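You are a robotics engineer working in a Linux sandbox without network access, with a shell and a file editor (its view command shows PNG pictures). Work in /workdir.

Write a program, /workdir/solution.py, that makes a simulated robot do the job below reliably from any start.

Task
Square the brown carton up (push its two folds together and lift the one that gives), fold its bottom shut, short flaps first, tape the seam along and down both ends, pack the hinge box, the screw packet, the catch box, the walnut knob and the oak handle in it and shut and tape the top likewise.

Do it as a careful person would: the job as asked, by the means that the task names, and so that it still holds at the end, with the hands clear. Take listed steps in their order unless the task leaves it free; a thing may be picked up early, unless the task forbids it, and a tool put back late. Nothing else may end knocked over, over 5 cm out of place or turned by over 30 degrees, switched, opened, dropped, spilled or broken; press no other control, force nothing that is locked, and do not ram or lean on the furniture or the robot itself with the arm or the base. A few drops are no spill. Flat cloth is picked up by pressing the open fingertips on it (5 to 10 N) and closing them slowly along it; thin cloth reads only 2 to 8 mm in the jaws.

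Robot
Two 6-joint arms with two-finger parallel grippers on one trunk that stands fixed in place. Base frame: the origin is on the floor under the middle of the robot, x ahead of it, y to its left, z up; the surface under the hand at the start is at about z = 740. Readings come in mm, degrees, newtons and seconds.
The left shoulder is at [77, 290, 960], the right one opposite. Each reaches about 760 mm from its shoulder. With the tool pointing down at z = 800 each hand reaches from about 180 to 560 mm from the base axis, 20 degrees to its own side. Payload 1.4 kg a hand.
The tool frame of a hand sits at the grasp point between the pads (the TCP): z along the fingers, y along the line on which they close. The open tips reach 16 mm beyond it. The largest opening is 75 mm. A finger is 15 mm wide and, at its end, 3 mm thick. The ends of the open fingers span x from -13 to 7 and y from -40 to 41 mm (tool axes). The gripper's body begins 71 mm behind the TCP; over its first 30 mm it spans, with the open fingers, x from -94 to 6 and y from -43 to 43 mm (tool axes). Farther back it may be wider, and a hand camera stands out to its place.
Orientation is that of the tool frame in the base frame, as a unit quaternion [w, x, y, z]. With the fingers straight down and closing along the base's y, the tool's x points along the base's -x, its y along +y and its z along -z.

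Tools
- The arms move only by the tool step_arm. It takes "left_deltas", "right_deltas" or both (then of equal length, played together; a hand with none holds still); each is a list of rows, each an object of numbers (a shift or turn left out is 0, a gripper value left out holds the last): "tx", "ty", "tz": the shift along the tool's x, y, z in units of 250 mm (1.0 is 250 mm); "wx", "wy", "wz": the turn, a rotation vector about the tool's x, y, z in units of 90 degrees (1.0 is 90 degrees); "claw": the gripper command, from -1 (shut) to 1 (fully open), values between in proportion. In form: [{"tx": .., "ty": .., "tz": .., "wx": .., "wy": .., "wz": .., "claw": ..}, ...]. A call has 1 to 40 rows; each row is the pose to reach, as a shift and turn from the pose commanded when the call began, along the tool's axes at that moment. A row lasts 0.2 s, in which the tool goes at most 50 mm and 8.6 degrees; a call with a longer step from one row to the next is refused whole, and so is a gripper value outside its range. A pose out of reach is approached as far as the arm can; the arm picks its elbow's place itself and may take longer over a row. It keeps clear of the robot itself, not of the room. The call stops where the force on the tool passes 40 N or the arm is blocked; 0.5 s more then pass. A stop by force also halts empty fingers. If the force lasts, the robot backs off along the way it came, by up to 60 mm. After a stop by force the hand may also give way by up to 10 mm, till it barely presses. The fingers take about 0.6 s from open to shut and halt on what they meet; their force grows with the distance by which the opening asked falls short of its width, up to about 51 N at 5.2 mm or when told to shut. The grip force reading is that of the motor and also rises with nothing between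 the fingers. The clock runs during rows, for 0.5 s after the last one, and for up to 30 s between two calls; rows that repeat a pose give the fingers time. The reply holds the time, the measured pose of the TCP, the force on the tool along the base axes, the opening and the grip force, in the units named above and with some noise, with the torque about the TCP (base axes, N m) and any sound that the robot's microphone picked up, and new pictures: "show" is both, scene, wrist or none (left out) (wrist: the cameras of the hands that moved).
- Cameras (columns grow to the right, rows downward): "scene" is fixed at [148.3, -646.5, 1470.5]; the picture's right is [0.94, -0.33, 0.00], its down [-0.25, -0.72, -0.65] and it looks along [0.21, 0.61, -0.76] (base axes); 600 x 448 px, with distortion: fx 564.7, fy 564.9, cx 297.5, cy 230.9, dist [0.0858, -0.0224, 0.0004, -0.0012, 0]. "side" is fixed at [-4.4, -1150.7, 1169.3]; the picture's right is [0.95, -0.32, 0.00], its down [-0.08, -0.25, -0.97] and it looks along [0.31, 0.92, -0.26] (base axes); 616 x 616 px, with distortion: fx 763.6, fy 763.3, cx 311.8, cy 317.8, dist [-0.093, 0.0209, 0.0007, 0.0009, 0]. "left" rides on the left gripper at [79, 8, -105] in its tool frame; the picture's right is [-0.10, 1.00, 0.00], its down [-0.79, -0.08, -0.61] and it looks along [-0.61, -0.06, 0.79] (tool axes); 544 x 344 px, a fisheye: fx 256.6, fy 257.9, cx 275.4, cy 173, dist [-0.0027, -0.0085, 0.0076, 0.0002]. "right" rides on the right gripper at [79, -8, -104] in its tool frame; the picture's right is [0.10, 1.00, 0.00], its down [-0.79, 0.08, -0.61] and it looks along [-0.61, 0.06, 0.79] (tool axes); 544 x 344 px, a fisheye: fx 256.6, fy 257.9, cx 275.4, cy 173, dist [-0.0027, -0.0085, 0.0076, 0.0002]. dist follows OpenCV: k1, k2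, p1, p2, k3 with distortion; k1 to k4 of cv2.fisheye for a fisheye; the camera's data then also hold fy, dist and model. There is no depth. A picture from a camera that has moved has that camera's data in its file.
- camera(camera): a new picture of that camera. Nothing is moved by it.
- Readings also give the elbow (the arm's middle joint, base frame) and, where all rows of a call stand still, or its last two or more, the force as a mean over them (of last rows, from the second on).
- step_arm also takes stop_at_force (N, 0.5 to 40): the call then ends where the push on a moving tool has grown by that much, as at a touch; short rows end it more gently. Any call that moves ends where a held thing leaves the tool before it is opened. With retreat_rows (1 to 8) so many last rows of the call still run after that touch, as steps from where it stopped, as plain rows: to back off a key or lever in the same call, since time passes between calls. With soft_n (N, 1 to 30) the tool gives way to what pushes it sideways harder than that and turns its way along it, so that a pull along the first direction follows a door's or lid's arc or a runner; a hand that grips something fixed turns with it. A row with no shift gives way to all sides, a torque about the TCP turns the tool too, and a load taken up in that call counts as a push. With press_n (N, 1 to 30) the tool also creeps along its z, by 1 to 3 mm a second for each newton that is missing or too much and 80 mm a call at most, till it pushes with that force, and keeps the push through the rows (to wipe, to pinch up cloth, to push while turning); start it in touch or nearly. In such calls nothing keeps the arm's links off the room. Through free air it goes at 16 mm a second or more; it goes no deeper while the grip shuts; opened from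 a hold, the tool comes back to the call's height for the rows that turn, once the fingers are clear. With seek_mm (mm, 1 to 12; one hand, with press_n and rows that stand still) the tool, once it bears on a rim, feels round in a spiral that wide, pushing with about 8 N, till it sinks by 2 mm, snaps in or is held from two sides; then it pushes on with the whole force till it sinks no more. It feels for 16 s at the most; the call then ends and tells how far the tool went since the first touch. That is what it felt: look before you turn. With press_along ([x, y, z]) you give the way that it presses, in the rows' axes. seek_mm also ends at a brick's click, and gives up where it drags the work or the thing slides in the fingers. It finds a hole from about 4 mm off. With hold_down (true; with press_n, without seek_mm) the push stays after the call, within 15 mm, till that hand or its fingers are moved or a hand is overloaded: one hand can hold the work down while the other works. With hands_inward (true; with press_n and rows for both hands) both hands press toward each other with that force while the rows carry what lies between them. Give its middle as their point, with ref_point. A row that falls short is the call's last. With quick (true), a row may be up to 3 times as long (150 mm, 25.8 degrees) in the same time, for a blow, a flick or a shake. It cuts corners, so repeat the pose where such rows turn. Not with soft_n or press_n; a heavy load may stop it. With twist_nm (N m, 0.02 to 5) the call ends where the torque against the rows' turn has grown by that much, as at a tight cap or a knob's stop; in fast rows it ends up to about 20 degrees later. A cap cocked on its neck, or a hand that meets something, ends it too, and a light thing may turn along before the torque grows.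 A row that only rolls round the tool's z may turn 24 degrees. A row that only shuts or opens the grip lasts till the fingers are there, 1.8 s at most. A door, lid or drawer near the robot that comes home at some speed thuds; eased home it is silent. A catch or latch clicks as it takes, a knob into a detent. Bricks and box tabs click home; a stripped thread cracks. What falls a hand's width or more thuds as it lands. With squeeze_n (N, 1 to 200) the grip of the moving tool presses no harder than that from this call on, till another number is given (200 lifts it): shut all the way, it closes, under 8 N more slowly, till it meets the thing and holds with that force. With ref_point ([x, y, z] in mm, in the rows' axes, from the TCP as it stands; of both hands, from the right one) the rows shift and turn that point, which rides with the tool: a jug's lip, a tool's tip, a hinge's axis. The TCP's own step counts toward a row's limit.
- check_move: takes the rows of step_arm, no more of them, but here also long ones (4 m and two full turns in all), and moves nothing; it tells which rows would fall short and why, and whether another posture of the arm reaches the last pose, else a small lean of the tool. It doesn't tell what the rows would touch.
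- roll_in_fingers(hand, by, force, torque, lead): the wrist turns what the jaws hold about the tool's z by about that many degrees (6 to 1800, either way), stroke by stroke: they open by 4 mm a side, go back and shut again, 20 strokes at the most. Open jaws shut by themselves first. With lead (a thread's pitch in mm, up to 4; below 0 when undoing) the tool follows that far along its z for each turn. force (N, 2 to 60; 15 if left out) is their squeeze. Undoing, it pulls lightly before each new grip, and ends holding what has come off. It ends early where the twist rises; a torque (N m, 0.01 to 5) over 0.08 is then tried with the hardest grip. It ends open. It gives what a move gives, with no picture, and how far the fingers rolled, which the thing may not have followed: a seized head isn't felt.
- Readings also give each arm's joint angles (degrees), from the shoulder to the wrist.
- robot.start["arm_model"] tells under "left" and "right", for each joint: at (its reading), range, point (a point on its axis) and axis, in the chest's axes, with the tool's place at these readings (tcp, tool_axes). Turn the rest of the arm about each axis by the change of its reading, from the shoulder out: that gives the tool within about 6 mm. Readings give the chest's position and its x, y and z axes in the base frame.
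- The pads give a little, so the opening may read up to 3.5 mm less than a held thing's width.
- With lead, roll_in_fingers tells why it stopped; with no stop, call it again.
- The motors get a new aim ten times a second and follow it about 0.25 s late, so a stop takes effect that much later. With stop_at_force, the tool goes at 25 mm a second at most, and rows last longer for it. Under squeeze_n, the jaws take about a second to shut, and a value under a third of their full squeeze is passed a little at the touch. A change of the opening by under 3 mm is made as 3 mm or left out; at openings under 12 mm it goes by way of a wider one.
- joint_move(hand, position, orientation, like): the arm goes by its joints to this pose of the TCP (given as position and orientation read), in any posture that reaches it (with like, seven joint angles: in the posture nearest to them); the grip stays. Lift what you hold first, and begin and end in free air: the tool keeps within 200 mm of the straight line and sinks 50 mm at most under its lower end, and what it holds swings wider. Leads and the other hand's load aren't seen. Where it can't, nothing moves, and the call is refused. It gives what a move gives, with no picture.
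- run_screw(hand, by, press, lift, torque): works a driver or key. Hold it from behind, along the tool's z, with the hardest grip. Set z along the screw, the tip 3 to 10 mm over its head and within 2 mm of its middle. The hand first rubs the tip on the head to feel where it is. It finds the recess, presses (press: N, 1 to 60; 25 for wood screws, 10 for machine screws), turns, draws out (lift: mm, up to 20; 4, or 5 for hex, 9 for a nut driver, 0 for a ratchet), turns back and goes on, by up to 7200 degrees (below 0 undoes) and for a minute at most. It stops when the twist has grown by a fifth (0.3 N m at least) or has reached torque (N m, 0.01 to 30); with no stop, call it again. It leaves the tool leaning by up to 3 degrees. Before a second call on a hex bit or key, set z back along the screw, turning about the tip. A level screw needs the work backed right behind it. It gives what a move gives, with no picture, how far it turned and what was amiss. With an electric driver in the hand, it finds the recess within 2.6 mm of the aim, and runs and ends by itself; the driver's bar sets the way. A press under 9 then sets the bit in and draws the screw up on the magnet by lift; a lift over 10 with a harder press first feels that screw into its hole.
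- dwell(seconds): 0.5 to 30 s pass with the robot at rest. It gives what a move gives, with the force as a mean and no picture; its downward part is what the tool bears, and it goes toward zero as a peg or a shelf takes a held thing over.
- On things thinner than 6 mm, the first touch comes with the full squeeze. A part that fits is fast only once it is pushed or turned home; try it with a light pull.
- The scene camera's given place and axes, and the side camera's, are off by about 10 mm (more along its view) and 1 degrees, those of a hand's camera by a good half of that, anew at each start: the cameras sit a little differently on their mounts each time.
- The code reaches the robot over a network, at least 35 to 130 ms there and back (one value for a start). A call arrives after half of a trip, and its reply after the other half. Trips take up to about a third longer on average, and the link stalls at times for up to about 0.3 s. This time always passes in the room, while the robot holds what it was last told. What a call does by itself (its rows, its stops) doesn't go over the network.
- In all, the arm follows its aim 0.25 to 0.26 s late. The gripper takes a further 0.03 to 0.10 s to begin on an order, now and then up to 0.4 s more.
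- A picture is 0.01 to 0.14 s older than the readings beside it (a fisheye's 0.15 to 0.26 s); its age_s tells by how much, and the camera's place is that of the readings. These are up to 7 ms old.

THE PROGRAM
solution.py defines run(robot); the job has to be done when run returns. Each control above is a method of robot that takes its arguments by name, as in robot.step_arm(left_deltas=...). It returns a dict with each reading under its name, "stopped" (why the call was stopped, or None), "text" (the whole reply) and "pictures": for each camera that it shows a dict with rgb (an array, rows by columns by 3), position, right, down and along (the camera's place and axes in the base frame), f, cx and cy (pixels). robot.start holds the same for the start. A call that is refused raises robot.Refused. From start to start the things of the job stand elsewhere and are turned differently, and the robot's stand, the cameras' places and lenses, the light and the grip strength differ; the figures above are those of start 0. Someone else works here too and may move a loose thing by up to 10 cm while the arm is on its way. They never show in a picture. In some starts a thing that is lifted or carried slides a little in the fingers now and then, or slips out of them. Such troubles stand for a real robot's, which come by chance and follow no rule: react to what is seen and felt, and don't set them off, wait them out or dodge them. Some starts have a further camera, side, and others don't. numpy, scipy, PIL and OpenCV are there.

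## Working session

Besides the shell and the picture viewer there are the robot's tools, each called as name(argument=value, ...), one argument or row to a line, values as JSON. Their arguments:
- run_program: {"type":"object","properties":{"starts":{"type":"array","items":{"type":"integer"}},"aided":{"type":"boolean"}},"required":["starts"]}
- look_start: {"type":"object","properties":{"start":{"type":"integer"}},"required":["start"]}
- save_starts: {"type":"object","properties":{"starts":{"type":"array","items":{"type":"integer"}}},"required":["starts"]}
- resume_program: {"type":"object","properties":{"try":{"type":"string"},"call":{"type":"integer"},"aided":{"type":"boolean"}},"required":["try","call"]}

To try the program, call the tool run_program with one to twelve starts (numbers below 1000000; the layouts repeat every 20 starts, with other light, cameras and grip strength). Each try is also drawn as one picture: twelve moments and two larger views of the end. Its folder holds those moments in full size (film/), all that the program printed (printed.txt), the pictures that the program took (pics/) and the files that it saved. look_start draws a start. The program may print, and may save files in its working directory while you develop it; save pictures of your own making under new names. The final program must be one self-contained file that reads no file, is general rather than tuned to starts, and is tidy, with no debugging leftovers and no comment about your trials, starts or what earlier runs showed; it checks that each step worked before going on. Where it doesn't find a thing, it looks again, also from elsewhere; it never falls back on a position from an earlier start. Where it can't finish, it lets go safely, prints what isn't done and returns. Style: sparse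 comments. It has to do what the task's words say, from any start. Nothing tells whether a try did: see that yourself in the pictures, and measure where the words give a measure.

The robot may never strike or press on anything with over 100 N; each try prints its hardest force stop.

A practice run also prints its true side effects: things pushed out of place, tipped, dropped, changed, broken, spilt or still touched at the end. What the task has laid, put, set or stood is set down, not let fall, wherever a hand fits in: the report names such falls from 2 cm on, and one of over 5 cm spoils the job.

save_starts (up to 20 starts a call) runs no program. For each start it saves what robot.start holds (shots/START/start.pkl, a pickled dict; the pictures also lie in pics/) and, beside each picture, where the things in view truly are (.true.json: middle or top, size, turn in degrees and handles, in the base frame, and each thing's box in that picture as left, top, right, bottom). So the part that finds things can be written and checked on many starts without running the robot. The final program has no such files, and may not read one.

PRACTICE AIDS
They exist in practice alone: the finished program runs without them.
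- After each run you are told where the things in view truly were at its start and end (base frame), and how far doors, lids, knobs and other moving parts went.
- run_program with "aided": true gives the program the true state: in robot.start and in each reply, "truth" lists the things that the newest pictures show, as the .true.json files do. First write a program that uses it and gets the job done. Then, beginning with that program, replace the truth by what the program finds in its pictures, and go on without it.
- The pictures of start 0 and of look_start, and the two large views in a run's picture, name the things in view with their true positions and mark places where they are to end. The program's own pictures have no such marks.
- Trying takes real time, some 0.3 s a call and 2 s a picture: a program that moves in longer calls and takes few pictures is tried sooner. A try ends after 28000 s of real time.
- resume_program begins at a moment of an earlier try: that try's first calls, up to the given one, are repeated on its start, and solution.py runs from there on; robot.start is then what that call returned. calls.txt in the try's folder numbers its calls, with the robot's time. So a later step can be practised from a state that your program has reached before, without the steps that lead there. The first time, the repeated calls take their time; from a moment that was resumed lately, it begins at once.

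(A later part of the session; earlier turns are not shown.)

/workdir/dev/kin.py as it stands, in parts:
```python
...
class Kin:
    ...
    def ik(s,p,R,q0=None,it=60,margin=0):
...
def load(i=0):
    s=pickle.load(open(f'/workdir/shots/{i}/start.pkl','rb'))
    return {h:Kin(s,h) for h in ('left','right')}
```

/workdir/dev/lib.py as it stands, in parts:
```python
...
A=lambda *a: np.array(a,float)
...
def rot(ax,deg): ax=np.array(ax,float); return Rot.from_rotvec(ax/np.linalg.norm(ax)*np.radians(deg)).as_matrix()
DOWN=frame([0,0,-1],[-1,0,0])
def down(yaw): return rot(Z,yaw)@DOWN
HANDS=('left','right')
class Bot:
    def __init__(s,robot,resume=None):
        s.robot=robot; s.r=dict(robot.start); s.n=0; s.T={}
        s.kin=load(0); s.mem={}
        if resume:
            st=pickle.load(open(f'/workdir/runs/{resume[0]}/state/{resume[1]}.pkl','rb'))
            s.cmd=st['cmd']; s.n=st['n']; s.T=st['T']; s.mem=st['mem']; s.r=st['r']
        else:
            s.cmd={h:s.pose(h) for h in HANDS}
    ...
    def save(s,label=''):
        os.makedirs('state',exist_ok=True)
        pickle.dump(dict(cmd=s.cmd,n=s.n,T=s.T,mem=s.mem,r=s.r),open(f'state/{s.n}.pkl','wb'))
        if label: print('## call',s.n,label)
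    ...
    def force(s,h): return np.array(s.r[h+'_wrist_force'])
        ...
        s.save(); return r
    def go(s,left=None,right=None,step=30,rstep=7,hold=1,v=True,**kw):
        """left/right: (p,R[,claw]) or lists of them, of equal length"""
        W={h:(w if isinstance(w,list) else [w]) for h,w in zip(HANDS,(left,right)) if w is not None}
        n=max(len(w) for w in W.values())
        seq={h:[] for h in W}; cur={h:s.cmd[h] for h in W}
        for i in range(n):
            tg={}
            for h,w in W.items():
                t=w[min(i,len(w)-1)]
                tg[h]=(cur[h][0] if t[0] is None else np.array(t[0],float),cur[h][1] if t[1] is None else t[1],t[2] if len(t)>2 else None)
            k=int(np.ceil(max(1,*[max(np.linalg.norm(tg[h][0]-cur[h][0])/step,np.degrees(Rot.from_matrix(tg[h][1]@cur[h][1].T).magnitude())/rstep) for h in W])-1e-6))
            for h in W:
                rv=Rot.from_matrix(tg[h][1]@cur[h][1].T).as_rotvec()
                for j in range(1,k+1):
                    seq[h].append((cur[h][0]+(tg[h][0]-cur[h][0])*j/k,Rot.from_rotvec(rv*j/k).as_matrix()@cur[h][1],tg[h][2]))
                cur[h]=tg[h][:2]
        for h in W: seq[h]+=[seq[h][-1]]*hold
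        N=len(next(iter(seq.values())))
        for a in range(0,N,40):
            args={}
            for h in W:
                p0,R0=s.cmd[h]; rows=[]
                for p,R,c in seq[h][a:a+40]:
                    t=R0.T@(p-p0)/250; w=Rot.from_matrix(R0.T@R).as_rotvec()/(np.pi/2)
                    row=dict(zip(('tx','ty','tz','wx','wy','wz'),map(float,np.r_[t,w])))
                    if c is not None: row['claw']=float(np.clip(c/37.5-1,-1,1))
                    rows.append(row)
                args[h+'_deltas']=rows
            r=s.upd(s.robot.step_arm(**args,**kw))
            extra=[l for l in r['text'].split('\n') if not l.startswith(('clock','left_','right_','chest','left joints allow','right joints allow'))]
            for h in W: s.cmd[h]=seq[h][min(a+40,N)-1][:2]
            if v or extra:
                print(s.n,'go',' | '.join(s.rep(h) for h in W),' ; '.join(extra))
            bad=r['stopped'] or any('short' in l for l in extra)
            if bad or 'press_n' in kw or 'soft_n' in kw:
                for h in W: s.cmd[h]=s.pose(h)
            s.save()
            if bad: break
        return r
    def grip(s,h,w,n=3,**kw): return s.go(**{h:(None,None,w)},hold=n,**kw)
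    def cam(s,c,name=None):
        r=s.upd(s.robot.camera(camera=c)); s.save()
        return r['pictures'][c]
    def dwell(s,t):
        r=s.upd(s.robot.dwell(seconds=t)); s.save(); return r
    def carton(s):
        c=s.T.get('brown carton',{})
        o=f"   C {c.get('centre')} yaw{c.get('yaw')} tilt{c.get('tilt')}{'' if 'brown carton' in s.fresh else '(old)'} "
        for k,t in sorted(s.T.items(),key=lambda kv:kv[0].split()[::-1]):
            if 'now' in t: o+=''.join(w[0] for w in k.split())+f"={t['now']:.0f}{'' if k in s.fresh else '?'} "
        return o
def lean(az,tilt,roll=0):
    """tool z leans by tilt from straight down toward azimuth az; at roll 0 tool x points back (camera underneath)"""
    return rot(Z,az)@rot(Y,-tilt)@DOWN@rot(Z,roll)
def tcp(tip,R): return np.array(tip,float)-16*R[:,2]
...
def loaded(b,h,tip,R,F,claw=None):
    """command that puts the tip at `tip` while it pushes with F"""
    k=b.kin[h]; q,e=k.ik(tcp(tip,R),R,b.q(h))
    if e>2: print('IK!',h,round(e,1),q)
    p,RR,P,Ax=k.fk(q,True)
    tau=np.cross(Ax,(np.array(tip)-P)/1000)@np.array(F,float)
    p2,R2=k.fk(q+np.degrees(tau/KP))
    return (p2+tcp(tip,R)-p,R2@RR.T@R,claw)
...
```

run_program(
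  starts=[1],
  aided=true,
)

```text
start 1: the program ran to its end; ended at 63 s after 43 calls; force stops 0; side effects: none; picture: runs/017_start1/film.png
truly, at the start (base frame, mm): brown carton middle [423.0, -116.0, 742.0], turned -93.0 degrees; hinge box middle [612.0, 183.0, 761.0], turned -51.0 degrees; brown carton inside top [381.0, -114.0, 808.0], turned -93.0 degrees; screw packet middle [549.0, 113.0, 763.0], turned -40.0 degrees; catch box middle [477.0, 187.0, 759.0], turned -47.0 degrees; walnut knob middle [535.0, 262.0, 765.0], turned -135.0 degrees; oak handle middle [441.0, 288.0, 760.0], turned -129.0 degrees; brown carton front bottom flap middle [342.0, -112.0, 742.0], turned to 0.0 degrees (shut 90.0, open 0.0); brown carton left bottom flap middle [347.0, -82.0, 748.0], turned to 0.0 degrees (shut 90.0, open 0.0); brown carton back bottom flap middle [335.0, -241.0, 750.0], turned to 0.0 degrees (shut 90.0, open 0.0); brown carton left wall middle [424.0, -86.0, 748.0], turned to 2.0 degrees (shut 90.0, open 0.0); brown carton back wall middle [417.0, -245.0, 750.0], turned to 178.0 degrees (shut 90.0, open 0.0); brown carton right bottom flap middle [338.0, -272.0, 744.0], turned to -0.0 degrees (shut 90.0, open 0.0); brown carton right wall middle [415.0, -276.0, 744.0], turned to 2.0 degrees (shut 90.0, open 0.0); brown carton left top flap middle [502.0, -89.0, 748.0], turned to 0.0 degrees (shut 90.0, open 0.0); brown carton front top flap middle [504.0, -120.0, 742.0], turned to 0.0 degrees (shut 90.0, open 0.0)
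truly, at the end (base frame, mm): brown carton middle [399.0, -17.0, 742.0], turned -100.0 degrees; hinge box middle [612.0, 183.0, 761.0], turned -51.0 degrees; brown carton inside top [357.0, -9.0, 808.0], turned -100.0 degrees; screw packet middle [549.0, 113.0, 763.0], turned -40.0 degrees; catch box middle [477.0, 187.0, 759.0], turned -47.0 degrees; walnut knob middle [535.0, 262.0, 765.0], turned -135.0 degrees; oak handle middle [441.0, 288.0, 760.0], turned -129.0 degrees; brown carton left wall middle [409.0, 37.0, 795.0], turned to 50.6 degrees (shut 90.0, open 0.0); brown carton left bottom flap middle [332.0, 51.0, 795.0], turned to 0.0 degrees (shut 90.0, open 0.0); brown carton left top flap middle [485.0, 23.0, 795.0], turned to 1.5 degrees (shut 90.0, open 0.0); brown carton right top flap middle [450.0, -166.0, 793.0], turned to 0.2 degrees (shut 90.0, open 0.0); fittings board middle [515.0, 214.0, 744.0], turned -135.0 degrees; brown carton right wall middle [374.0, -152.0, 793.0], turned to 50.6 degrees (shut 90.0, open 0.0); brown carton front bottom flap middle [319.0, -2.0, 742.0], turned to 1.2 degrees (shut 90.0, open 0.0); brown carton back top flap middle [464.0, -113.0, 846.0], turned to 0.0 degrees (shut 90.0, open 0.0); brown carton back wall middle [384.0, -98.0, 846.0], turned to 129.4 degrees (shut 90.0, open 0.0)
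truly, parts that move: brown carton front bottom flap turns from 90 (shut) to 0 (open) degrees: 0 at the start, 0 to 1.2 on the way, 1.2 at the end; brown carton left bottom flap turns from 90 (shut) to 0 (open) degrees: 0 at the start, 0 to 0 on the way, 0 at the end; brown carton back bottom flap turns from 90 (shut) to 0 (open) degrees: 0 at the start, 0 to 0 on the way, 0 at the end; brown carton left wall turns from 90 (shut) to 0 (open) degrees: 2 at the start, 2 to 105.6 on the way, 50.6 at the end; brown carton back wall turns from 90 (shut) to 0 (open) degrees: 178 at the start, 74.4 to 178 on the way, 129.4 at the end; brown carton right bottom flap turns from 90 (shut) to 0 (open) degrees: -0 at the start, -0 to -0 on the way, -0 at the end; brown carton right wall turns from 90 (shut) to 0 (open) degrees: 2 at the start, 2 to 105.6 on the way, 50.6 at the end; brown carton left top flap turns from 90 (shut) to 0 (open) degrees: 0 at the start, 0 to 4.1 on the way, 1.5 at the end
 row 13 (right hand): the force on the tool changed by as much as was asked; the commanded pose now lies on the row's line, as far along as the tool got
6.666630424137452 7.944348559291711
## call 3 touched
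3 12 [1.5 9.5 4.5] [  0.3 -13.2   2.9] [426.6 -24.5 747.9] [ 410.3 -333.   753.5]    C [423.0, -116.0, 742.0] yaw-93.0 tilt0 bb 2.0
3 18 [ 2.3 15.8  8.3] [ -0.9 -14.7   1.1] [425.9 -26.1 748.3] [ 409.3 -331.9  753.8]    C [422.0, -116.0, 742.0] yaw-93.0 tilt0 bb 2.0
3 24 [-0.9 22.5  8.2] [  0.  -23.9  -0.5] [425.6 -27.2 748.4] [ 408.9 -330.1  757.7]    C [422.0, -116.0, 742.0] yaw-94.0 tilt0 bb 3.3
3 30 [-1.3 27.3  8.6] [ -2.  -25.2   1.6] [424.9 -28.  748.8] [ 406.6 -328.   760.9]    C [422.0, -116.0, 742.0] yaw-94.0 tilt0 bb 4.6
5 12 [ 1.7 10.3  5.1] [  0.8 -10.1   0.1] [427.1 -24.8 747.9] [ 410.  -333.4  753.6]    C [422.0, -116.0, 742.0] yaw-94.0 tilt0 bb 2.1
5 18 [ 2.  15.2  8.2] [  1.7 -17.6  -0.8] [426.6 -25.4 748.2] [ 409.6 -331.1  757.1]    C [421.0, -116.0, 742.0] yaw-94.0 tilt0 bb 3.5
5 24 [ 1.8 22.2  7.1] [ -0.1 -22.1   0.2] [426.1 -27.1 748.9] [ 406.6 -329.6  759.8]    C [420.0, -116.0, 742.0] yaw-95.0 tilt0 bb 4.4
5 30 [-0.2 27.2  8.9] [  0.  -27.6   1.3] [425.5 -28.2 749.1] [ 404.4 -327.3  763.9]    C [420.0, -115.0, 742.0] yaw-95.0 tilt0 bb 6.1
(15, 17) [ 0.2 15.   5.4] [ -0.2 -13.5   0.2]    C [421.0, -115.0, 742.0] yaw-95.0 tilt0 bbf=0? fbf=0? lbf=0 rbf=-0 btf=0 ftf=0 ltf=0 rtf=-0 bw=166 lw=14 rw=14 
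(30, 12) [-0.8 11.5  6.2] [ 1.4 -8.6  1.8]    C [421.0, -115.0, 742.0] yaw-95.0 tilt0 bbf=0? fbf=0? lbf=0 rbf=-0 btf=0 ftf=0 ltf=0 rtf=-0 bw=152 lw=28 rw=28 
(60, 7) [2.  6.5 6.2] [ 0.1 -6.6  5.5]    C [421.0, -116.0, 743.0] yaw-95.0 tilt0 bbf=0? fbf=0? lbf=0 rbf=-0 btf=0 ftf=0 ltf=0 rtf=-0 bw=119 lw=61 rw=61 
(90, 6) [1.  3.1 3.7] [-0.8 -3.   1.9]    C [420.0, -116.0, 744.0] yaw-95.0 tilt1 bbf=0? fbf=0? lbf=0 rbf=-0 btf=0 ftf=0 ltf=0 rtf=-0 bw=85 lw=95 rw=95 
(100, 5, 5) [-0.1  3.6  2.3] [ 1.7 -1.4  5. ]    C [420.0, -116.0, 744.0] yaw-95.0 tilt1 bbf=0? fbf=0? lbf=0 rbf=-0 btf=0 ftf=0 ltf=1 rtf=-0 bw=74 lw=106 rw=106 
## call 36 at100
left away [ 0.8 -0.4  0.7]    C [429.0, -55.0, 743.0] yaw-92.0 tilt1 bbf=0 fbf=0? lbf=0 rbf=-0 btf=0 ftf=0? ltf=1 rtf=-0 bw=106 lw=74 rw=74 
140 [-1.5 -1.9  0.9]    C [398.0, -13.0, 742.0] yaw-103.0 tilt0 bbf=0 fbf=0? lbf=0 rbf=-0 btf=0 ftf=0? ltf=4 rtf=0 bw=86 lw=94 rw=94 
free    C [399.0, -17.0, 742.0] yaw-100.0 tilt0 bbf=0? fbf=1 lbf=0 rbf=-0? btf=0 ftf=0? ltf=2 rtf=0 bw=129 lw=51 rw=51 
## call 43 free
```

```bash
cd /workdir; cat > solution.py <<'E'
import sys; sys.path.insert(0,'/workdir/dev')
from lib import *
def run(robot):
    b=Bot(robot,('017_start1',34))
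    def fr():
        c=b.T['brown carton']; C=A(*c['centre'][:2],740); yaw=c['yaw']
        u=rot(Z,yaw)@X; v=np.cross(Z,u)
        return yaw,u,lambda a,bb,z: C+a*u+bb*v+z*Z
    yaw,u,P=fr()
    RL=lean(yaw,42,-90)
    def RR(l): return lean(yaw+180,l,90)
    def up(R): return R[:,1]*np.sign(R[2,1])
    zl,zr=6.7,8
    def at(th,W,s,Fh,Fz):
        t=np.radians(th); l=np.interp(th,[0,90,140],[42,42,20]); R=RR(l)
        return loaded(b,'right',P(92+s*np.cos(t),0,zr+s*np.sin(t))+up(R)*W/2,R,-Fh*u-Fz*Z,W)
    b.go(right=[at(90,W,130,4,2) for W in (12,18,24,30,36)],step=4,v=0,hold=2)
    b.cam('side'); b.cam('right'); print('open',b.force('left'),b.force('right'),b.carton())
    b.go(right=[at(92,36,120,4,2),at(95,36,106,4,4),at(97,36,106,3,9)],step=4,v=0)
    b.cam('side'); b.cam('right'); print('down',b.force('left'),b.force('right'),b.carton())
    b.go(left=[(tcp(P(-130,0,20),RL),RL),(tcp(P(-230,-30,150),RL),RL)],v=0)
    b.cam('side'); print('left away',b.force('right'),b.carton())
    for th in (115,130,140):
        b.go(right=at(th,36,108,2,7),step=6,v=0); b.cam('side'); print(th,b.force('right'),b.carton())
    b.save('at140')
    b.go(right=[at(a,36,108,1,4) for a in (130,120,110,100,90)],step=8,v=0)
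    b.go(right=[(tcp(P(130,0,190),RR(42)),RR(42))],step=8,v=0)
    b.cam('side'); print('free',b.carton()); b.save('free')
E
```

```text
(no output)
```

resume_program(
  try="017_start1",
  call=34,
  aided=true,
)

```text
start 1: the program ran to its end; ended at 69 s after 17 calls; force stops 0; side effects: none; picture: runs/018_start1/film.png
truly, at the start (base frame, mm): brown carton middle [423.0, -116.0, 742.0], turned -93.0 degrees; hinge box middle [612.0, 183.0, 761.0], turned -51.0 degrees; brown carton inside top [381.0, -114.0, 808.0], turned -93.0 degrees; screw packet middle [549.0, 113.0, 763.0], turned -40.0 degrees; catch box middle [477.0, 187.0, 759.0], turned -47.0 degrees; walnut knob middle [535.0, 262.0, 765.0], turned -135.0 degrees; oak handle middle [441.0, 288.0, 760.0], turned -129.0 degrees; brown carton front bottom flap middle [342.0, -112.0, 742.0], turned to 0.0 degrees (shut 90.0, open 0.0); brown carton left bottom flap middle [347.0, -82.0, 748.0], turned to 0.0 degrees (shut 90.0, open 0.0); brown carton back bottom flap middle [335.0, -241.0, 750.0], turned to 0.0 degrees (shut 90.0, open 0.0); brown carton left wall middle [424.0, -86.0, 748.0], turned to 2.0 degrees (shut 90.0, open 0.0); brown carton back wall middle [417.0, -245.0, 750.0], turned to 178.0 degrees (shut 90.0, open 0.0); brown carton right bottom flap middle [338.0, -272.0, 744.0], turned to -0.0 degrees (shut 90.0, open 0.0); brown carton right wall middle [415.0, -276.0, 744.0], turned to 2.0 degrees (shut 90.0, open 0.0); brown carton left top flap middle [502.0, -89.0, 748.0], turned to 0.0 degrees (shut 90.0, open 0.0); brown carton front top flap middle [504.0, -120.0, 742.0], turned to 0.0 degrees (shut 90.0, open 0.0)
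truly, at the end (base frame, mm): brown carton middle [417.0, -91.0, 742.0], turned -92.0 degrees; hinge box middle [612.0, 183.0, 761.0], turned -51.0 degrees; brown carton inside top [375.0, -90.0, 808.0], turned -92.0 degrees; screw packet middle [549.0, 113.0, 763.0], turned -40.0 degrees; catch box middle [477.0, 187.0, 759.0], turned -47.0 degrees; walnut knob middle [535.0, 262.0, 765.0], turned -135.0 degrees; oak handle middle [441.0, 288.0, 760.0], turned -129.0 degrees; brown carton right wall middle [413.0, -190.0, 809.0], turned to 88.3 degrees (shut 90.0, open 0.0); brown carton left wall middle [420.0, 4.0, 809.0], turned to 88.3 degrees (shut 90.0, open 0.0); brown carton right bottom flap middle [336.0, -187.0, 808.0], turned to -0.0 degrees (shut 90.0, open 0.0); brown carton left bottom flap middle [343.0, 7.0, 809.0], turned to 0.0 degrees (shut 90.0, open 0.0); brown carton right top flap middle [490.0, -193.0, 808.0], turned to -0.0 degrees (shut 90.0, open 0.0); brown carton back wall middle [417.0, -95.0, 875.0], turned to 91.7 degrees (shut 90.0, open 0.0); brown carton left top flap middle [498.0, 0.0, 809.0], turned to 1.1 degrees (shut 90.0, open 0.0); brown carton back bottom flap middle [335.0, -92.0, 875.0], turned to 0.0 degrees (shut 90.0, open 0.0); brown carton back top flap middle [498.0, -98.0, 875.0], turned to 0.0 degrees (shut 90.0, open 0.0)
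truly, parts that move: brown carton front bottom flap turns from 90 (shut) to 0 (open) degrees: 0 at the start, 0 to 1.3 on the way, 1.2 at the end; brown carton left bottom flap turns from 90 (shut) to 0 (open) degrees: 0 at the start, 0 to 0 on the way, 0 at the end; brown carton back bottom flap turns from 90 (shut) to 0 (open) degrees: 0 at the start, 0 to 0 on the way, 0 at the end; brown carton left wall turns from 90 (shut) to 0 (open) degrees: 2 at the start, 2 to 135 on the way, 88.3 at the end; brown carton back wall turns from 90 (shut) to 0 (open) degrees: 178 at the start, 45 to 178 on the way, 91.7 at the end; brown carton right bottom flap turns from 90 (shut) to 0 (open) degrees: -0 at the start, -0 to -0 on the way, -0 at the end; brown carton right wall turns from 90 (shut) to 0 (open) degrees: 2 at the start, 2 to 135 on the way, 88.3 at the end; brown carton left top flap turns from 90 (shut) to 0 (open) degrees: 0 at the start, 0 to 4.7 on the way, 1.1 at the end
open [0.3 4.6 3.8] [-0.8 -0.6 -0.1]    C [421.0, -116.0, 757.0] yaw-95.0 tilt7 bbf=0? fbf=0 lbf=0 rbf=-0 btf=0 ftf=0 ltf=0 rtf=-0 bw=83 lw=97 rw=97 
down [1.5 3.4 2. ] [-0.2 -1.5  4.3]    C [414.0, -124.0, 746.0] yaw-96.0 tilt2 bbf=0? fbf=1 lbf=0 rbf=-0 btf=0 ftf=0 ltf=5 rtf=-0 bw=66 lw=114 rw=114 
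left away [-2.4 -0.5  2.5]    C [414.0, -123.0, 742.0] yaw-96.0 tilt0 bbf=0 fbf=1? lbf=0 rbf=-0 btf=0 ftf=0 ltf=5? rtf=-0 bw=67 lw=113 rw=113 
115 [-1.7 -0.7  0.7]    C [416.0, -110.0, 742.0] yaw-95.0 tilt0 bbf=0 fbf=1 lbf=0? rbf=-0 btf=0 ftf=0 ltf=5? rtf=-0 bw=57 lw=123 rw=123 
130 [-0.6 -2.2  4. ]    C [416.0, -102.0, 742.0] yaw-94.0 tilt0 bbf=0 fbf=1 lbf=0? rbf=-0 btf=0 ftf=0 ltf=5? rtf=-0 bw=45 lw=135 rw=135 
140 [ 1.1 -6.7 20.1]    C [418.0, -80.0, 742.0] yaw-93.0 tilt0 bbf=0 fbf=1 lbf=0 rbf=-0 btf=0? ftf=0 ltf=5? rtf=-0 bw=45 lw=135 rw=135 
## call 48 at140
free    C [417.0, -91.0, 742.0] yaw-92.0 tilt0 bbf=0 fbf=1? lbf=0 rbf=-0 btf=0 ftf=0? ltf=1 rtf=-0 bw=92 lw=88 rw=88 
## call 51 free
```

```bash
cd /workdir; cat >> dev/lib.py <<'E'
def margin(k,q): return float(min((q-k.rng[:,0]).min(),(k.rng[:,1]-q).min()))
def feas(b,h,poses,q0=None):
    k=b.kin[h] if hasattr(b,'kin') else b[h]; q=q0 if q0 is not None else k.at; m=99; out=[]
    for w in poses:
        q,e=k.ik(w[0],w[1],q); out.append(q.round().astype(int))
        m=min(m,margin(k,q) if e<1 else -e)
    return round(m,1),out
E
python - <<'E'
import sys; sys.path.insert(0,'/workdir/dev')
from lib import *
k=load(0); print(k['left'].rng.T)
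for h in HANDS:
  for side in (-40,-25,0,25,40):
    for roll in (90,-90):
        P=[]
        for l,p in ((55,A(290,-91,900)),(55,A(325,-91,885)),(30,A(380,-80,980)),(0,A(440,-60,1005)),(0,A(447,-60,950))):
            P.append((p,rot(Y,-l)@rot(X,side)@DOWN@rot(Z,roll)))
        m,q=feas(k,h,P)
        if m>0: print(h,side,roll,m,q[1],q[3])
E
```

```text
[[-148.  -88.    2.  -88.    2. -118.]
 [ 173.  118.  175.   88.  178.  118.]]
left -40 90 21.3 [ 67  23 132 -37 109 -56] [ 37  44  43  67  59 -45]
right 25 90 1.5 [ 32  -3 169 -45  92 108] [ 19  27  74  71  66 111]
right 25 -90 7.5 [ 55  -3 160 -32 111 -60] [ 29  36  50  81  68 -59]
right 40 -90 4.4 [ 45  -5 168 -47  89 -66] [ 24  27  68  66  54 -60]
```

```bash
cd /workdir; cat > solution.py <<'E'
import sys; sys.path.insert(0,'/workdir/dev')
from lib import *
def run(robot):
    b=Bot(robot,('018_start1',51))
    c=b.T['brown carton']; C=A(*c['centre'][:2],740); yaw=c['yaw']
    u=rot(Z,yaw)@X; v=np.cross(Z,u)
    P=lambda a,bb,z: C+a*u+bb*v+z*Z
    b.go(right=(A(330,-380,980),down(0),0),v=0)
    R=lambda l,y=yaw+90: rot(Z,y)@rot(Y,-l)@rot(X,-35)@DOWN@rot(Z,90)
    g=P(0,-105,132)
    b.go(left=[(g-R(55)[:,2]*60+A(0,60,60),R(55),60),(g-R(55)[:,2]*50,R(55),60),(g,R(55),60)])
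    b.cam('side'); b.cam('left'); print(b.carton())
    b.grip('left',0,squeeze_n=20); b.cam('side'); print(b.carton())
    for l,p,y in ((35,A(345,-90,960),-2),(0,A(430,-80,1015),0),(0,A(447,-70,975),0),(0,A(447,-70,953),0)):
        b.go(left=(p,R(l,y)),step=15,rstep=4); b.cam('side'); print(b.carton())
    b.grip('left',50); b.go(left=(A(400,60,1080),None)); b.cam('side'); b.cam('scene'); print(b.carton()); b.save('standing')
    for k,t in b.T.items():
        if 'flap' in k: print(k,t['centre'],t['pivot'])
E
```

```text
(no output)
```

resume_program(
  try="018_start1",
  call=51,
  aided=true,
)

```text
start 1: the program ran to its end; ended at 93 s after 18 calls; force stops 0; side effects: none; picture: runs/019_start1/film.png
truly, at the start (base frame, mm): brown carton middle [423.0, -116.0, 742.0], turned -93.0 degrees; hinge box middle [612.0, 183.0, 761.0], turned -51.0 degrees; brown carton inside top [381.0, -114.0, 808.0], turned -93.0 degrees; screw packet middle [549.0, 113.0, 763.0], turned -40.0 degrees; catch box middle [477.0, 187.0, 759.0], turned -47.0 degrees; walnut knob middle [535.0, 262.0, 765.0], turned -135.0 degrees; oak handle middle [441.0, 288.0, 760.0], turned -129.0 degrees; brown carton front bottom flap middle [342.0, -112.0, 742.0], turned to 0.0 degrees (shut 90.0, open 0.0); brown carton left bottom flap middle [347.0, -82.0, 748.0], turned to 0.0 degrees (shut 90.0, open 0.0); brown carton back bottom flap middle [335.0, -241.0, 750.0], turned to 0.0 degrees (shut 90.0, open 0.0); brown carton left wall middle [424.0, -86.0, 748.0], turned to 2.0 degrees (shut 90.0, open 0.0); brown carton back wall middle [417.0, -245.0, 750.0], turned to 178.0 degrees (shut 90.0, open 0.0); brown carton right bottom flap middle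 [338.0, -272.0, 744.0], turned to -0.0 degrees (shut 90.0, open 0.0); brown carton right wall middle [415.0, -276.0, 744.0], turned to 2.0 degrees (shut 90.0, open 0.0); brown carton left top flap middle [502.0, -89.0, 748.0], turned to 0.0 degrees (shut 90.0, open 0.0); brown carton front top flap middle [504.0, -120.0, 742.0], turned to 0.0 degrees (shut 90.0, open 0.0)
truly, at the end (base frame, mm): brown carton middle [324.0, -51.0, 854.0], turned -92.0 degrees; hinge box middle [612.0, 183.0, 761.0], turned -51.0 degrees; brown carton inside top [390.0, -53.0, 896.0], turned -92.0 degrees; brown carton left bottom flap middle [392.0, 30.0, 931.0], turned to 0.0 degrees (shut 90.0, open 0.0); brown carton front bottom flap middle [324.0, -51.0, 935.0], turned to 1.2 degrees (shut 90.0, open 0.0); brown carton back bottom flap middle [455.0, -83.0, 935.0], turned to -3.2 degrees (shut 90.0, open 0.0); brown carton left wall middle [392.0, 30.0, 854.0], turned to 77.3 degrees (shut 90.0, open 0.0); brown carton right bottom flap middle [385.0, -164.0, 931.0], turned to -0.0 degrees (shut 90.0, open 0.0); brown carton right wall middle [385.0, -164.0, 854.0], turned to 77.3 degrees (shut 90.0, open 0.0); brown carton back wall middle [453.0, -83.0, 854.0], turned to 102.7 degrees (shut 90.0, open 0.0); blue tape gun middle [438.0, -567.0, 769.0], turned 22.0 degrees; brown carton left top flap middle [392.0, 29.0, 777.0], turned to 1.1 degrees (shut 90.0, open 0.0); brown carton right top flap middle [385.0, -164.0, 777.0], turned to 0.0 degrees (shut 90.0, open 0.0); brown carton front top flap middle [325.0, -51.0, 773.0], turned to 1.9 degrees (shut 90.0, open 0.0); brown carton back top flap middle [453.0, -83.0, 773.0], turned to 0.1 degrees (shut 90.0, open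 0.0); fittings board middle [515.0, 214.0, 744.0], turned -135.0 degrees
truly, parts that move: brown carton front bottom flap turns from 90 (shut) to 0 (open) degrees: 0 at the start, 0 to 1.3 on the way, 1.2 at the end; brown carton left bottom flap turns from 90 (shut) to 0 (open) degrees: 0 at the start, 0 to 0 on the way, 0 at the end; brown carton back bottom flap turns from 90 (shut) to 0 (open) degrees: 0 at the start, -19.8 to 2.9 on the way, -3.2 at the end; brown carton left wall turns from 90 (shut) to 0 (open) degrees: 2 at the start, 2 to 135 on the way, 77.3 at the end; brown carton back wall turns from 90 (shut) to 0 (open) degrees: 178 at the start, 45 to 178 on the way, 102.7 at the end; brown carton right bottom flap turns from 90 (shut) to 0 (open) degrees: -0 at the start, -0 to -0 on the way, -0 at the end; brown carton right wall turns from 90 (shut) to 0 (open) degrees: 2 at the start, 2 to 135 on the way, 77.3 at the end; brown carton left top flap turns from 90 (shut) to 0 (open) degrees: 0 at the start, 0 to 4.7 on the way, 1.1 at the end
53 go l p[311.7 -86.2 872.5] e[-0.4  1.1  0.5] er[-0.  -0.1  0.4] F[0.6 1.5 1.5] o59.5 g0.0 q[ 69  24 132 -35 114 -54] 
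   C [417.0, -91.0, 742.0] yaw-92.0 tilt0 bbf=0 fbf=1 lbf=0 rbf=-0 btf=0 ftf=0 ltf=1 rtf=-0 bw=92 lw=88 rw=88 
56 go l p[316.1 -92.7 884.2] e[ 4.  -5.4 12.2] er[-1.9 -2.1 -0.2] F[-0.6 -0.7  2.5] o10.5 g16.4 q[ 69  24 132 -38 114 -56] 
   C [421.0, -91.0, 742.0] yaw-93.0 tilt0 bbf=-10 fbf=1 lbf=0 rbf=-0 btf=0 ftf=0 ltf=1 rtf=-0 bw=95 lw=85 rw=85 
58 go l p[352.5 -91.8 967.9] e[ 7.5 -1.8  7.9] er[-0.7 -2.4  0.5] F[ 0.2 -1.  -0.4] o3.7 g17.3 q[ 59  14 106  10  96 -47] 
   C [378.0, -83.0, 786.0] yaw-92.0 tilt26 bbf=-20 fbf=1 lbf=0 rbf=-0 btf=0 ftf=6 ltf=1 rtf=0 bw=98 lw=82 rw=82 
60 go l p[ 426.5  -78.8 1011.5] e[-3.5  1.2 -3.5] er[ 0.  -2.  -0.3] F[-2.9  2.4 -2.9] o3.1 g21.3 q[ 42  50  28  76  66 -44] left hand out of reach, approached as far as the arm can: row 9 (row 9: the arm can't take that pose from this posture; short by 5.0 mm and 1.0 degrees)
   C [317.0, -60.0, 877.0] yaw-92.0 tilt78 bbf=-7 fbf=1 lbf=0 rbf=-0 btf=0 ftf=1 ltf=1 rtf=0 bw=100 lw=80 rw=80 
62 go l p[446.3 -72.5 978.2] e[-0.7 -2.5  3.2] er[-0.2  0.3  0.4] F[-2.   1.1 -1.2] o3.1 g20.9 q[ 39  53  30  73  63 -45] 
   C [329.0, -51.0, 854.0] yaw-92.0 tilt83 bbf=-5 fbf=1 lbf=0 rbf=-0 btf=0 ftf=2 ltf=1 rtf=0 bw=102 lw=78 rw=78 
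64 go l p[448.4 -74.5 961.2] e[ 1.4 -4.5  8.2] er[-1.2 -0.5  0.3] F[ 2.2 -0.4  9.1] o3.1 g21.8 q[ 39  49  42  64  63 -45] 
   C [325.0, -51.0, 854.0] yaw-92.0 tilt90 bbf=3 fbf=1 lbf=0 rbf=-0 btf=0 ftf=2 ltf=1 rtf=0 bw=103 lw=77 rw=77 
66 go l p[446.6 -71.7 954.7] e[-0.4 -1.7  1.7] er[-0.3  0.2  0.4] F[-0.3  0.6  0.2] o49.6 g0.2 q[ 39  49  43  64  63 -45] 
67 go l p[ 399.8   59.  1078.8] e[-0.2 -1.  -1.2] er[0.1 0.5 0.6] F[ 2.4 -0.7  1.5] o49.6 g0.0 q[ 28  27  50  85  60 -56] 
   C [324.0, -51.0, 854.0] yaw-92.0 tilt90 bbf=-3 fbf=1 lbf=0 rbf=-0 btf=0 ftf=2 ltf=1 rtf=0 bw=103 lw=77 rw=77 
## call 69 standing
front bottom flap [324.0, -51.0, 935.0] [324.0, -51.0, 902.0]
left bottom flap [392.0, 30.0, 931.0] [392.0, 30.0, 898.0]
back bottom flap [455.0, -83.0, 935.0] [453.0, -83.0, 902.0]
right bottom flap [385.0, -164.0, 931.0] [385.0, -164.0, 898.0]
left top flap [392.0, 29.0, 777.0] [392.0, 30.0, 810.0]
front top flap [325.0, -51.0, 773.0] [324.0, -51.0, 806.0]
right top flap [385.0, -164.0, 777.0] [385.0, -164.0, 810.0]
back top flap [453.0, -83.0, 773.0] [453.0, -83.0, 806.0]
```

```bash
cd /workdir; cat > solution.py <<'E'
import sys; sys.path.insert(0,'/workdir/dev')
from lib import *
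def run(robot):
    b=Bot(robot,('018_start1',48))
    c=b.T['brown carton']; C=A(*c['centre'][:2],740); yaw=c['yaw']
    u=rot(Z,yaw)@X; v=np.cross(Z,u)
    P=lambda a,bb,z: C+a*u+bb*v+z*Z
    def RR(l): return lean(yaw+180,l,90)
    def up(R): return R[:,1]*np.sign(R[2,1])
    zl,zr=6.7,8
    def at(th,W,s,Fh,Fz):
        t=np.radians(th); l=np.interp(th,[0,90,140],[42,42,20]); R=RR(l)
        return loaded(b,'right',P(92+25+s*np.cos(t),0,zr+s*np.sin(t))+up(R)*W/2,R,-Fh*u-Fz*Z,W)
    b.dwell(20)
    b.go(right=[at(a,36,108,1,4) for a in (130,120,110,100,90)],step=8,v=0)
    b.go(right=[(tcp(P(160,0,190),RR(42)),RR(42))],step=8,v=0)
    for t in (0.5,2,5,10,20,30,30):
        r=b.dwell(t); b.cam('side'); print(r['clock'],b.T['right wall']['now'])
E
```

```text
(no output)
```

resume_program(
  try="018_start1",
  call=48,
  aided=true,
)

```text
start 1: the program ran to its end; ended at 192 s after 17 calls; force stops 0; side effects: none; picture: runs/020_start1/film.png
truly, at the start (base frame, mm): brown carton middle [423.0, -116.0, 742.0], turned -93.0 degrees; hinge box middle [612.0, 183.0, 761.0], turned -51.0 degrees; brown carton inside top [381.0, -114.0, 808.0], turned -93.0 degrees; screw packet middle [549.0, 113.0, 763.0], turned -40.0 degrees; catch box middle [477.0, 187.0, 759.0], turned -47.0 degrees; walnut knob middle [535.0, 262.0, 765.0], turned -135.0 degrees; oak handle middle [441.0, 288.0, 760.0], turned -129.0 degrees; brown carton front bottom flap middle [342.0, -112.0, 742.0], turned to 0.0 degrees (shut 90.0, open 0.0); brown carton left bottom flap middle [347.0, -82.0, 748.0], turned to 0.0 degrees (shut 90.0, open 0.0); brown carton back bottom flap middle [335.0, -241.0, 750.0], turned to 0.0 degrees (shut 90.0, open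 0.0); brown carton left wall middle [424.0, -86.0, 748.0], turned to 2.0 degrees (shut 90.0, open 0.0); brown carton back wall middle [417.0, -245.0, 750.0], turned to 178.0 degrees (shut 90.0, open 0.0); brown carton right bottom flap middle [338.0, -272.0, 744.0], turned to -0.0 degrees (shut 90.0, open 0.0); brown carton right wall middle [415.0, -276.0, 744.0], turned to 2.0 degrees (shut 90.0, open 0.0); brown carton left top flap middle [502.0, -89.0, 748.0], turned to 0.0 degrees (shut 90.0, open 0.0); brown carton front top flap middle [504.0, -120.0, 742.0], turned to 0.0 degrees (shut 90.0, open 0.0)
truly, at the end (base frame, mm): brown carton middle [417.0, -81.0, 742.0], turned -92.0 degrees; hinge box middle [612.0, 183.0, 761.0], turned -51.0 degrees; screw packet middle [549.0, 113.0, 763.0], turned -40.0 degrees; catch box middle [477.0, 187.0, 759.0], turned -47.0 degrees; brown carton left wall middle [421.0, 18.0, 809.0], turned to 91.9 degrees (shut 90.0, open 0.0); brown carton right wall middle [413.0, -175.0, 809.0], turned to 91.9 degrees (shut 90.0, open 0.0); brown carton left bottom flap middle [344.0, 21.0, 809.0], turned to 0.0 degrees (shut 90.0, open 0.0); brown carton right bottom flap middle [336.0, -172.0, 809.0], turned to -0.0 degrees (shut 90.0, open 0.0); brown carton left top flap middle [499.0, 14.0, 809.0], turned to 1.1 degrees (shut 90.0, open 0.0); brown carton right top flap middle [491.0, -179.0, 809.0], turned to -0.0 degrees (shut 90.0, open 0.0); brown carton back wall middle [417.0, -76.0, 875.0], turned to 88.1 degrees (shut 90.0, open 0.0); brown carton back bottom flap middle [336.0, -73.0, 875.0], turned to 0.0 degrees (shut 90.0, open 0.0); brown carton back top flap middle [499.0, -80.0, 875.0], turned to 0.0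 degrees (shut 90.0, open 0.0); fittings board middle [515.0, 214.0, 744.0], turned -135.0 degrees; brown carton front bottom flap middle [336.0, -77.0, 742.0], turned to 1.2 degrees (shut 90.0, open 0.0); brown carton front top flap middle [498.0, -84.0, 742.0], turned to 0.0 degrees (shut 90.0, open 0.0)
truly, parts that move: brown carton front bottom flap turns from 90 (shut) to 0 (open) degrees: 0 at the start, 0 to 1.3 on the way, 1.2 at the end; brown carton left bottom flap turns from 90 (shut) to 0 (open) degrees: 0 at the start, 0 to 0 on the way, 0 at the end; brown carton back bottom flap turns from 90 (shut) to 0 (open) degrees: 0 at the start, 0 to 0 on the way, 0 at the end; brown carton left wall turns from 90 (shut) to 0 (open) degrees: 2 at the start, 2 to 135 on the way, 91.9 at the end; brown carton back wall turns from 90 (shut) to 0 (open) degrees: 178 at the start, 45 to 178 on the way, 88.1 at the end; brown carton right bottom flap turns from 90 (shut) to 0 (open) degrees: -0 at the start, -0 to -0 on the way, -0 at the end; brown carton right wall turns from 90 (shut) to 0 (open) degrees: 2 at the start, 2 to 135 on the way, 91.9 at the end; brown carton left top flap turns from 90 (shut) to 0 (open) degrees: 0 at the start, 0 to 4.7 on the way, 1.1 at the end
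90.1 91.9
92.9 91.9
98.6 91.9
109.4 91.9
130.1 91.9
160.9 91.9
191.6 91.9
```

```bash
cd /workdir; cat > solution.py <<'E'
import sys; sys.path.insert(0,'/workdir/dev')
from lib import *
def run(robot):
    b=Bot(robot,('019_start1',69))
    yaw=-92; u=rot(Z,yaw)@X; v=np.cross(Z,u)
    piv={'left':A(392,30,898),'right':A(385,-164,898)}
    n=rot(Z,-12.7)@u
    def at(h,a,r,l,off=-25):
        s=1 if h=='left' else -1; t=np.radians(a)
        R=lean(yaw-12.7+(0 if s>0 else 180),l,-90*s)
        p=piv[h]+off*np.cross(Z,n)+r*(np.sin(t)*s*n+np.cos(t)*Z)+4*(np.sin(t)*Z-np.cos(t)*s*n)
        return (tcp(p,R),R,0)
    b.go(left=[at('left',-10,140,45),at('left',-25,55,45)],right=[at('right',-10,140,45),at('right',-25,55,45)])
    for seq in ((0,20,40),(60,80,95)):
        b.go(left=[at('left',a,48,45) for a in seq],right=[at('right',a,48,45) for a in seq],step=10)
        b.cam('side'); print(seq,b.carton())
    b.go(left=[at('left',a,60,45) for a in (50,10)]+[(A(390,150,1050),None)],right=[at('right',a,48,30) for a in (95,)],step=10)
    b.cam('side'); print('left off',b.carton())
    for a in (110,125,140):
        b.go(right=at('right',a,40,20),step=8); b.cam('side'); print(a,b.carton())
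    b.cam('scene')
    b.go(right=[at('right',90,40,20),at('right',30,100,30)],step=10)
    b.cam('side'); print('off',b.carton()); b.cam('scene')
E
```

```text
(no output)
```

resume_program(
  try="019_start1",
  call=69,
  aided=true,
)

```text
start 1: the program ran to its end; ended at 115 s after 17 calls; force stops 0; side effects: none; picture: runs/021_start1/film.png
truly, at the start (base frame, mm): brown carton middle [423.0, -116.0, 742.0], turned -93.0 degrees; hinge box middle [612.0, 183.0, 761.0], turned -51.0 degrees; brown carton inside top [381.0, -114.0, 808.0], turned -93.0 degrees; screw packet middle [549.0, 113.0, 763.0], turned -40.0 degrees; catch box middle [477.0, 187.0, 759.0], turned -47.0 degrees; walnut knob middle [535.0, 262.0, 765.0], turned -135.0 degrees; oak handle middle [441.0, 288.0, 760.0], turned -129.0 degrees; brown carton front bottom flap middle [342.0, -112.0, 742.0], turned to 0.0 degrees (shut 90.0, open 0.0); brown carton left bottom flap middle [347.0, -82.0, 748.0], turned to 0.0 degrees (shut 90.0, open 0.0); brown carton back bottom flap middle [335.0, -241.0, 750.0], turned to 0.0 degrees (shut 90.0, open 0.0); brown carton left wall middle [424.0, -86.0, 748.0], turned to 2.0 degrees (shut 90.0, open 0.0); brown carton back wall middle [417.0, -245.0, 750.0], turned to 178.0 degrees (shut 90.0, open 0.0); brown carton right bottom flap middle [338.0, -272.0, 744.0], turned to -0.0 degrees (shut 90.0, open 0.0); brown carton right wall middle [415.0, -276.0, 744.0], turned to 2.0 degrees (shut 90.0, open 0.0); brown carton left top flap middle [502.0, -89.0, 748.0], turned to 0.0 degrees (shut 90.0, open 0.0); brown carton front top flap middle [504.0, -120.0, 742.0], turned to 0.0 degrees (shut 90.0, open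 0.0)
truly, at the end (base frame, mm): brown carton middle [403.0, -85.0, 854.0], turned -51.0 degrees; hinge box middle [612.0, 183.0, 761.0], turned -51.0 degrees; brown carton inside top [455.0, -43.0, 896.0], turned -51.0 degrees; screw packet middle [549.0, 113.0, 763.0], turned -40.0 degrees; catch box middle [477.0, 187.0, 759.0], turned -47.0 degrees; walnut knob middle [535.0, 262.0, 765.0], turned -135.0 degrees; oak handle middle [441.0, 288.0, 760.0], turned -129.0 degrees; brown carton front bottom flap middle [404.0, -84.0, 935.0], turned to 1.4 degrees (shut 90.0, open 0.0); brown carton left bottom flap middle [406.0, 12.0, 931.0], turned to -1.5 degrees (shut 90.0, open 0.0); brown carton right bottom flap middle [527.0, -139.0, 931.0], turned to 0.7 degrees (shut 90.0, open 0.0); brown carton back bottom flap middle [531.0, -43.0, 935.0], turned to -3.2 degrees (shut 90.0, open 0.0); brown carton left wall middle [406.0, 11.0, 854.0], turned to 68.0 degrees (shut 90.0, open 0.0); brown carton right wall middle [527.0, -140.0, 854.0], turned to 68.0 degrees (shut 90.0, open 0.0); brown carton back wall middle [530.0, -44.0, 854.0], turned to 112.0 degrees (shut 90.0, open 0.0); brown carton front top flap middle [403.0, -85.0, 773.0], turned to -1.2 degrees (shut 90.0, open 0.0); brown carton left top flap middle [406.0, 10.0, 777.0], turned to 1.1 degrees (shut 90.0, open 0.0)
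truly, parts that move: brown carton front bottom flap turns from 90 (shut) to 0 (open) degrees: 0 at the start, 0 to 11.3 on the way, 1.4 at the end; brown carton left bottom flap turns from 90 (shut) to 0 (open) degrees: 0 at the start, -1.5 to 1.8 on the way, -1.5 at the end; brown carton back bottom flap turns from 90 (shut) to 0 (open) degrees: 0 at the start, -19.8 to 2.9 on the way, -3.2 at the end; brown carton left wall turns from 90 (shut) to 0 (open) degrees: 2 at the start, 2 to 88.3 on the way, 68 at the end; brown carton back wall turns from 90 (shut) to 0 (open) degrees: 178 at the start, 91.7 to 178 on the way, 112 at the end; brown carton right bottom flap turns from 90 (shut) to 0 (open) degrees: -0 at the start, -0 to 0.7 on the way, 0.7 at the end; brown carton right wall turns from 90 (shut) to 0 (open) degrees: 2 at the start, 2 to 88.3 on the way, 68 at the end; brown carton left top flap turns from 90 (shut) to 0 (open) degrees: 0 at the start, 0 to 1.1 on the way, 1.1 at the end
  88  58 -46] | r p[ 333.4 -334.7  995.3] e[ -17.7 -140.1   37.8] er[-34.2   3.8  10.9] F[0.3 0.2 0.4] o0.0 g35.4 q[-12  10  90  80  79 -10] left hand out of reach, approached as far as the arm can: row 3 (row 3: joint 4 at its end (1 is at the shoulder); short by 2.0 mm and 7.0 degrees)
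71 go l p[364.1  21.4 949.3] e[0.5 1.  0.6] er[-0.  -0.4 -0.1] F[0.3 0.4 0.8] o0.0 g28.1 q[25 30 84 55 46 14] | r p[ 364.5 -141.1  949. ] e[-0.5  0.6  0.3] er[ 0.1 -0.1  0.1] F[-1.  -0.1  0. ] o0.0 g34.5 q[  6   8 115  37  48  28] 
(0, 20, 40)    C [356.0, -84.0, 854.0] yaw-64.0 tilt90 bbf=-3 fbf=1 lbf=2 rbf=1 btf=0? ftf=1 ltf=1 rtf=0? bw=113 lw=67 rw=67 
73 go l p[360.5  -1.3 916.9] e[ 2.  -2.   7.8] er[-1.9 -1.1 -0.4] F[-1.2  2.7  6.8] o0.0 g28.0 q[28 32 90 44 45 18] | r p[ 378.7 -118.8  917.7] e[8.5 3.2 8.6] er[ 1.5 -3.3  0.7] F[-2.1 -2.   9.1] o0.0 g34.9 q[  9  12 120  23  48  32] 
(60, 80, 95)    C [384.0, -101.0, 854.0] yaw-50.0 tilt90 bbf=-3 fbf=3 lbf=1 rbf=1 btf=0? ftf=-2 ltf=1 rtf=0? bw=119 lw=61 rw=61 
75 go l p[ 384.8  122.3 1027.6] e[ -5.2 -27.7 -22.4] er[ 0.2 -0.2 -0. ] F[-3.   0.  -1.5] o0.0 g28.0 q[11 32 64 88 45 -6] | r p[ 373.3 -117.7  913.3] e[2.3 1.1 1.6] er[ 0.5 -0.7  0. ] F[-2.  -1.6  1.9] o0.0 g34.8 q[ 15  15 109  39  64  33] left hand out of reach, approached as far as the arm can: row 21 (row 21: joint 4 at its end (1 is at the shoulder); short by 7.0 mm and 0.0 degrees)
left off    C [391.0, -94.0, 854.0] yaw-47.0 tilt90 bbf=-3 fbf=2 lbf=0 rbf=1 btf=0? ftf=-2 ltf=1 rtf=0? bw=119 lw=61 rw=61 
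77 go r p[ 372.8 -123.2  904.8] e[3.5 2.1 1.7] er[ 0.6 -0.9  0.2] F[-0.8 -0.8  3.3] o0.0 g34.9 q[ 18  18 104  46  73  34] 
110    C [397.0, -89.0, 854.0] yaw-46.0 tilt90 bbf=-3 fbf=5 lbf=0 rbf=1 btf=0? ftf=-2 ltf=1 rtf=0? bw=117 lw=63 rw=63 
79 go r p[ 379.3 -122.2  899.6] e[11.   6.8  6.2] er[ 1.8 -3.   0.7] F[-1.2  0.2 11.5] o0.0 g35.2 q[ 18  18 106  42  72  33] 
125    C [398.0, -89.0, 854.0] yaw-46.0 tilt90 bbf=-3 fbf=9 lbf=-1 rbf=1 btf=0? ftf=-2 ltf=1 rtf=0? bw=117 lw=63 rw=63 
81 go r p[ 384.6 -124.   894.5] e[17.9 11.1  9.5] er[ 3.2 -5.3  1.7] F[-1.   2.2 14.3] o0.0 g35.2 q[ 17  18 108  38  71  32] 
140    C [403.0, -86.0, 855.0] yaw-50.0 tilt90 bbf=-3 fbf=11 lbf=-2 rbf=1 btf=0? ftf=-2 ltf=1 rtf=0? bw=113 lw=67 rw=67 
84 go r p[ 369.5 -121.2  998.2] e[-1.1 -0.8 -2.3] er[-0.9  0.3 -0.2] F[ 0.  -0.2 -0.5] o0.0 g35.3 q[15 11 94 60 65 34] 
off    C [403.0, -85.0, 854.0] yaw-51.0 tilt90 bbf=-3 fbf=1 lbf=-2 rbf=1 btf=0? ftf=-1 ltf=1 rtf=0? bw=112 lw=68 rw=68
```

```bash
cd /workdir; python - <<'E'
s=open('dev/lib.py').read()
s=s.replace("""        N=len(next(iter(seq.values())))
""","""        N=len(next(iter(seq.values())))
        for h in W:
            m,qs=feas(s,h,seq[h],s.q(h))
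            if m<3.5:
                print('INFEASIBLE',h,m,[ (i,q) for i,q in enumerate(qs) if margin(s.kin[h],q)<4.5][:1],qs[-1],seq[h][-1][0]); raise Abort()
""")
s=s.replace("""            if bad: break
        return r""","""            if bad and not kw.get('stop_at_force') and not ok: raise Abort()
            if bad: break
        return r""")
s=s.replace("hold=1,v=True,**kw","hold=1,v=True,ok=False,**kw")
s=s.replace("class Bot:","class Abort(Exception): pass\nclass Bot:")
s=s.replace("if not l.startswith(('clock',","if not l.startswith(('stops so far','clock',")
s+='''
def guard(f):
    def run(robot):
        try: f(robot)
        except Abort: print('ABORT')
    return run
'''
open('dev/lib.py','w').write(s)
E
cat > solution.py <<'E'
import sys; sys.path.insert(0,'/workdir/dev')
from lib import *
@guard
def run(robot):
    b=Bot(robot,('019_start1',69))
    yaw=-92; u=rot(Z,yaw)@X; v=np.cross(Z,u)
    piv={'left':A(392,30,898),'right':A(385,-164,898)}
    n=u
    def at(h,a,r,l,off=-20):
        s=1 if h=='left' else -1; t=np.radians(a)
        R=lean(-65*s,l,-80*s)
        p=piv[h]+off*np.cross(Z,n)+r*(np.sin(t)*s*n+np.cos(t)*Z)+4*(np.sin(t)*Z-np.cos(t)*s*n)
        return (tcp(p,R),R,0)
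    b.go(left=[at('left',-30,100,45),at('left',-25,55,45)],right=[at('right',-30,100,45),at('right',-25,55,45)])
    for seq in ((0,20,40),(60,80,95)):
        b.go(left=[at('left',a,48,45) for a in seq],right=[at('right',a,48,45) for a in seq],step=10)
        b.cam('side'); print(seq,b.carton())
    b.save('both95')
    b.go(left=[at('left',a,60,45) for a in (50,10)]+[(A(340,150,1000),None)],right=[at('right',a,48,30) for a in (95,)],step=10)
    b.cam('side'); print('left off',b.carton())
    for a in (110,125,140):
        b.go(right=at('right',a,40,20),step=8); b.cam('side'); print(a,b.carton())
    b.cam('scene')
    b.go(right=[at('right',90,40,20),at('right',30,100,30)],step=10)
    b.cam('side'); print('off',b.carton()); b.cam('scene')
E
```

```text
(no output)
```

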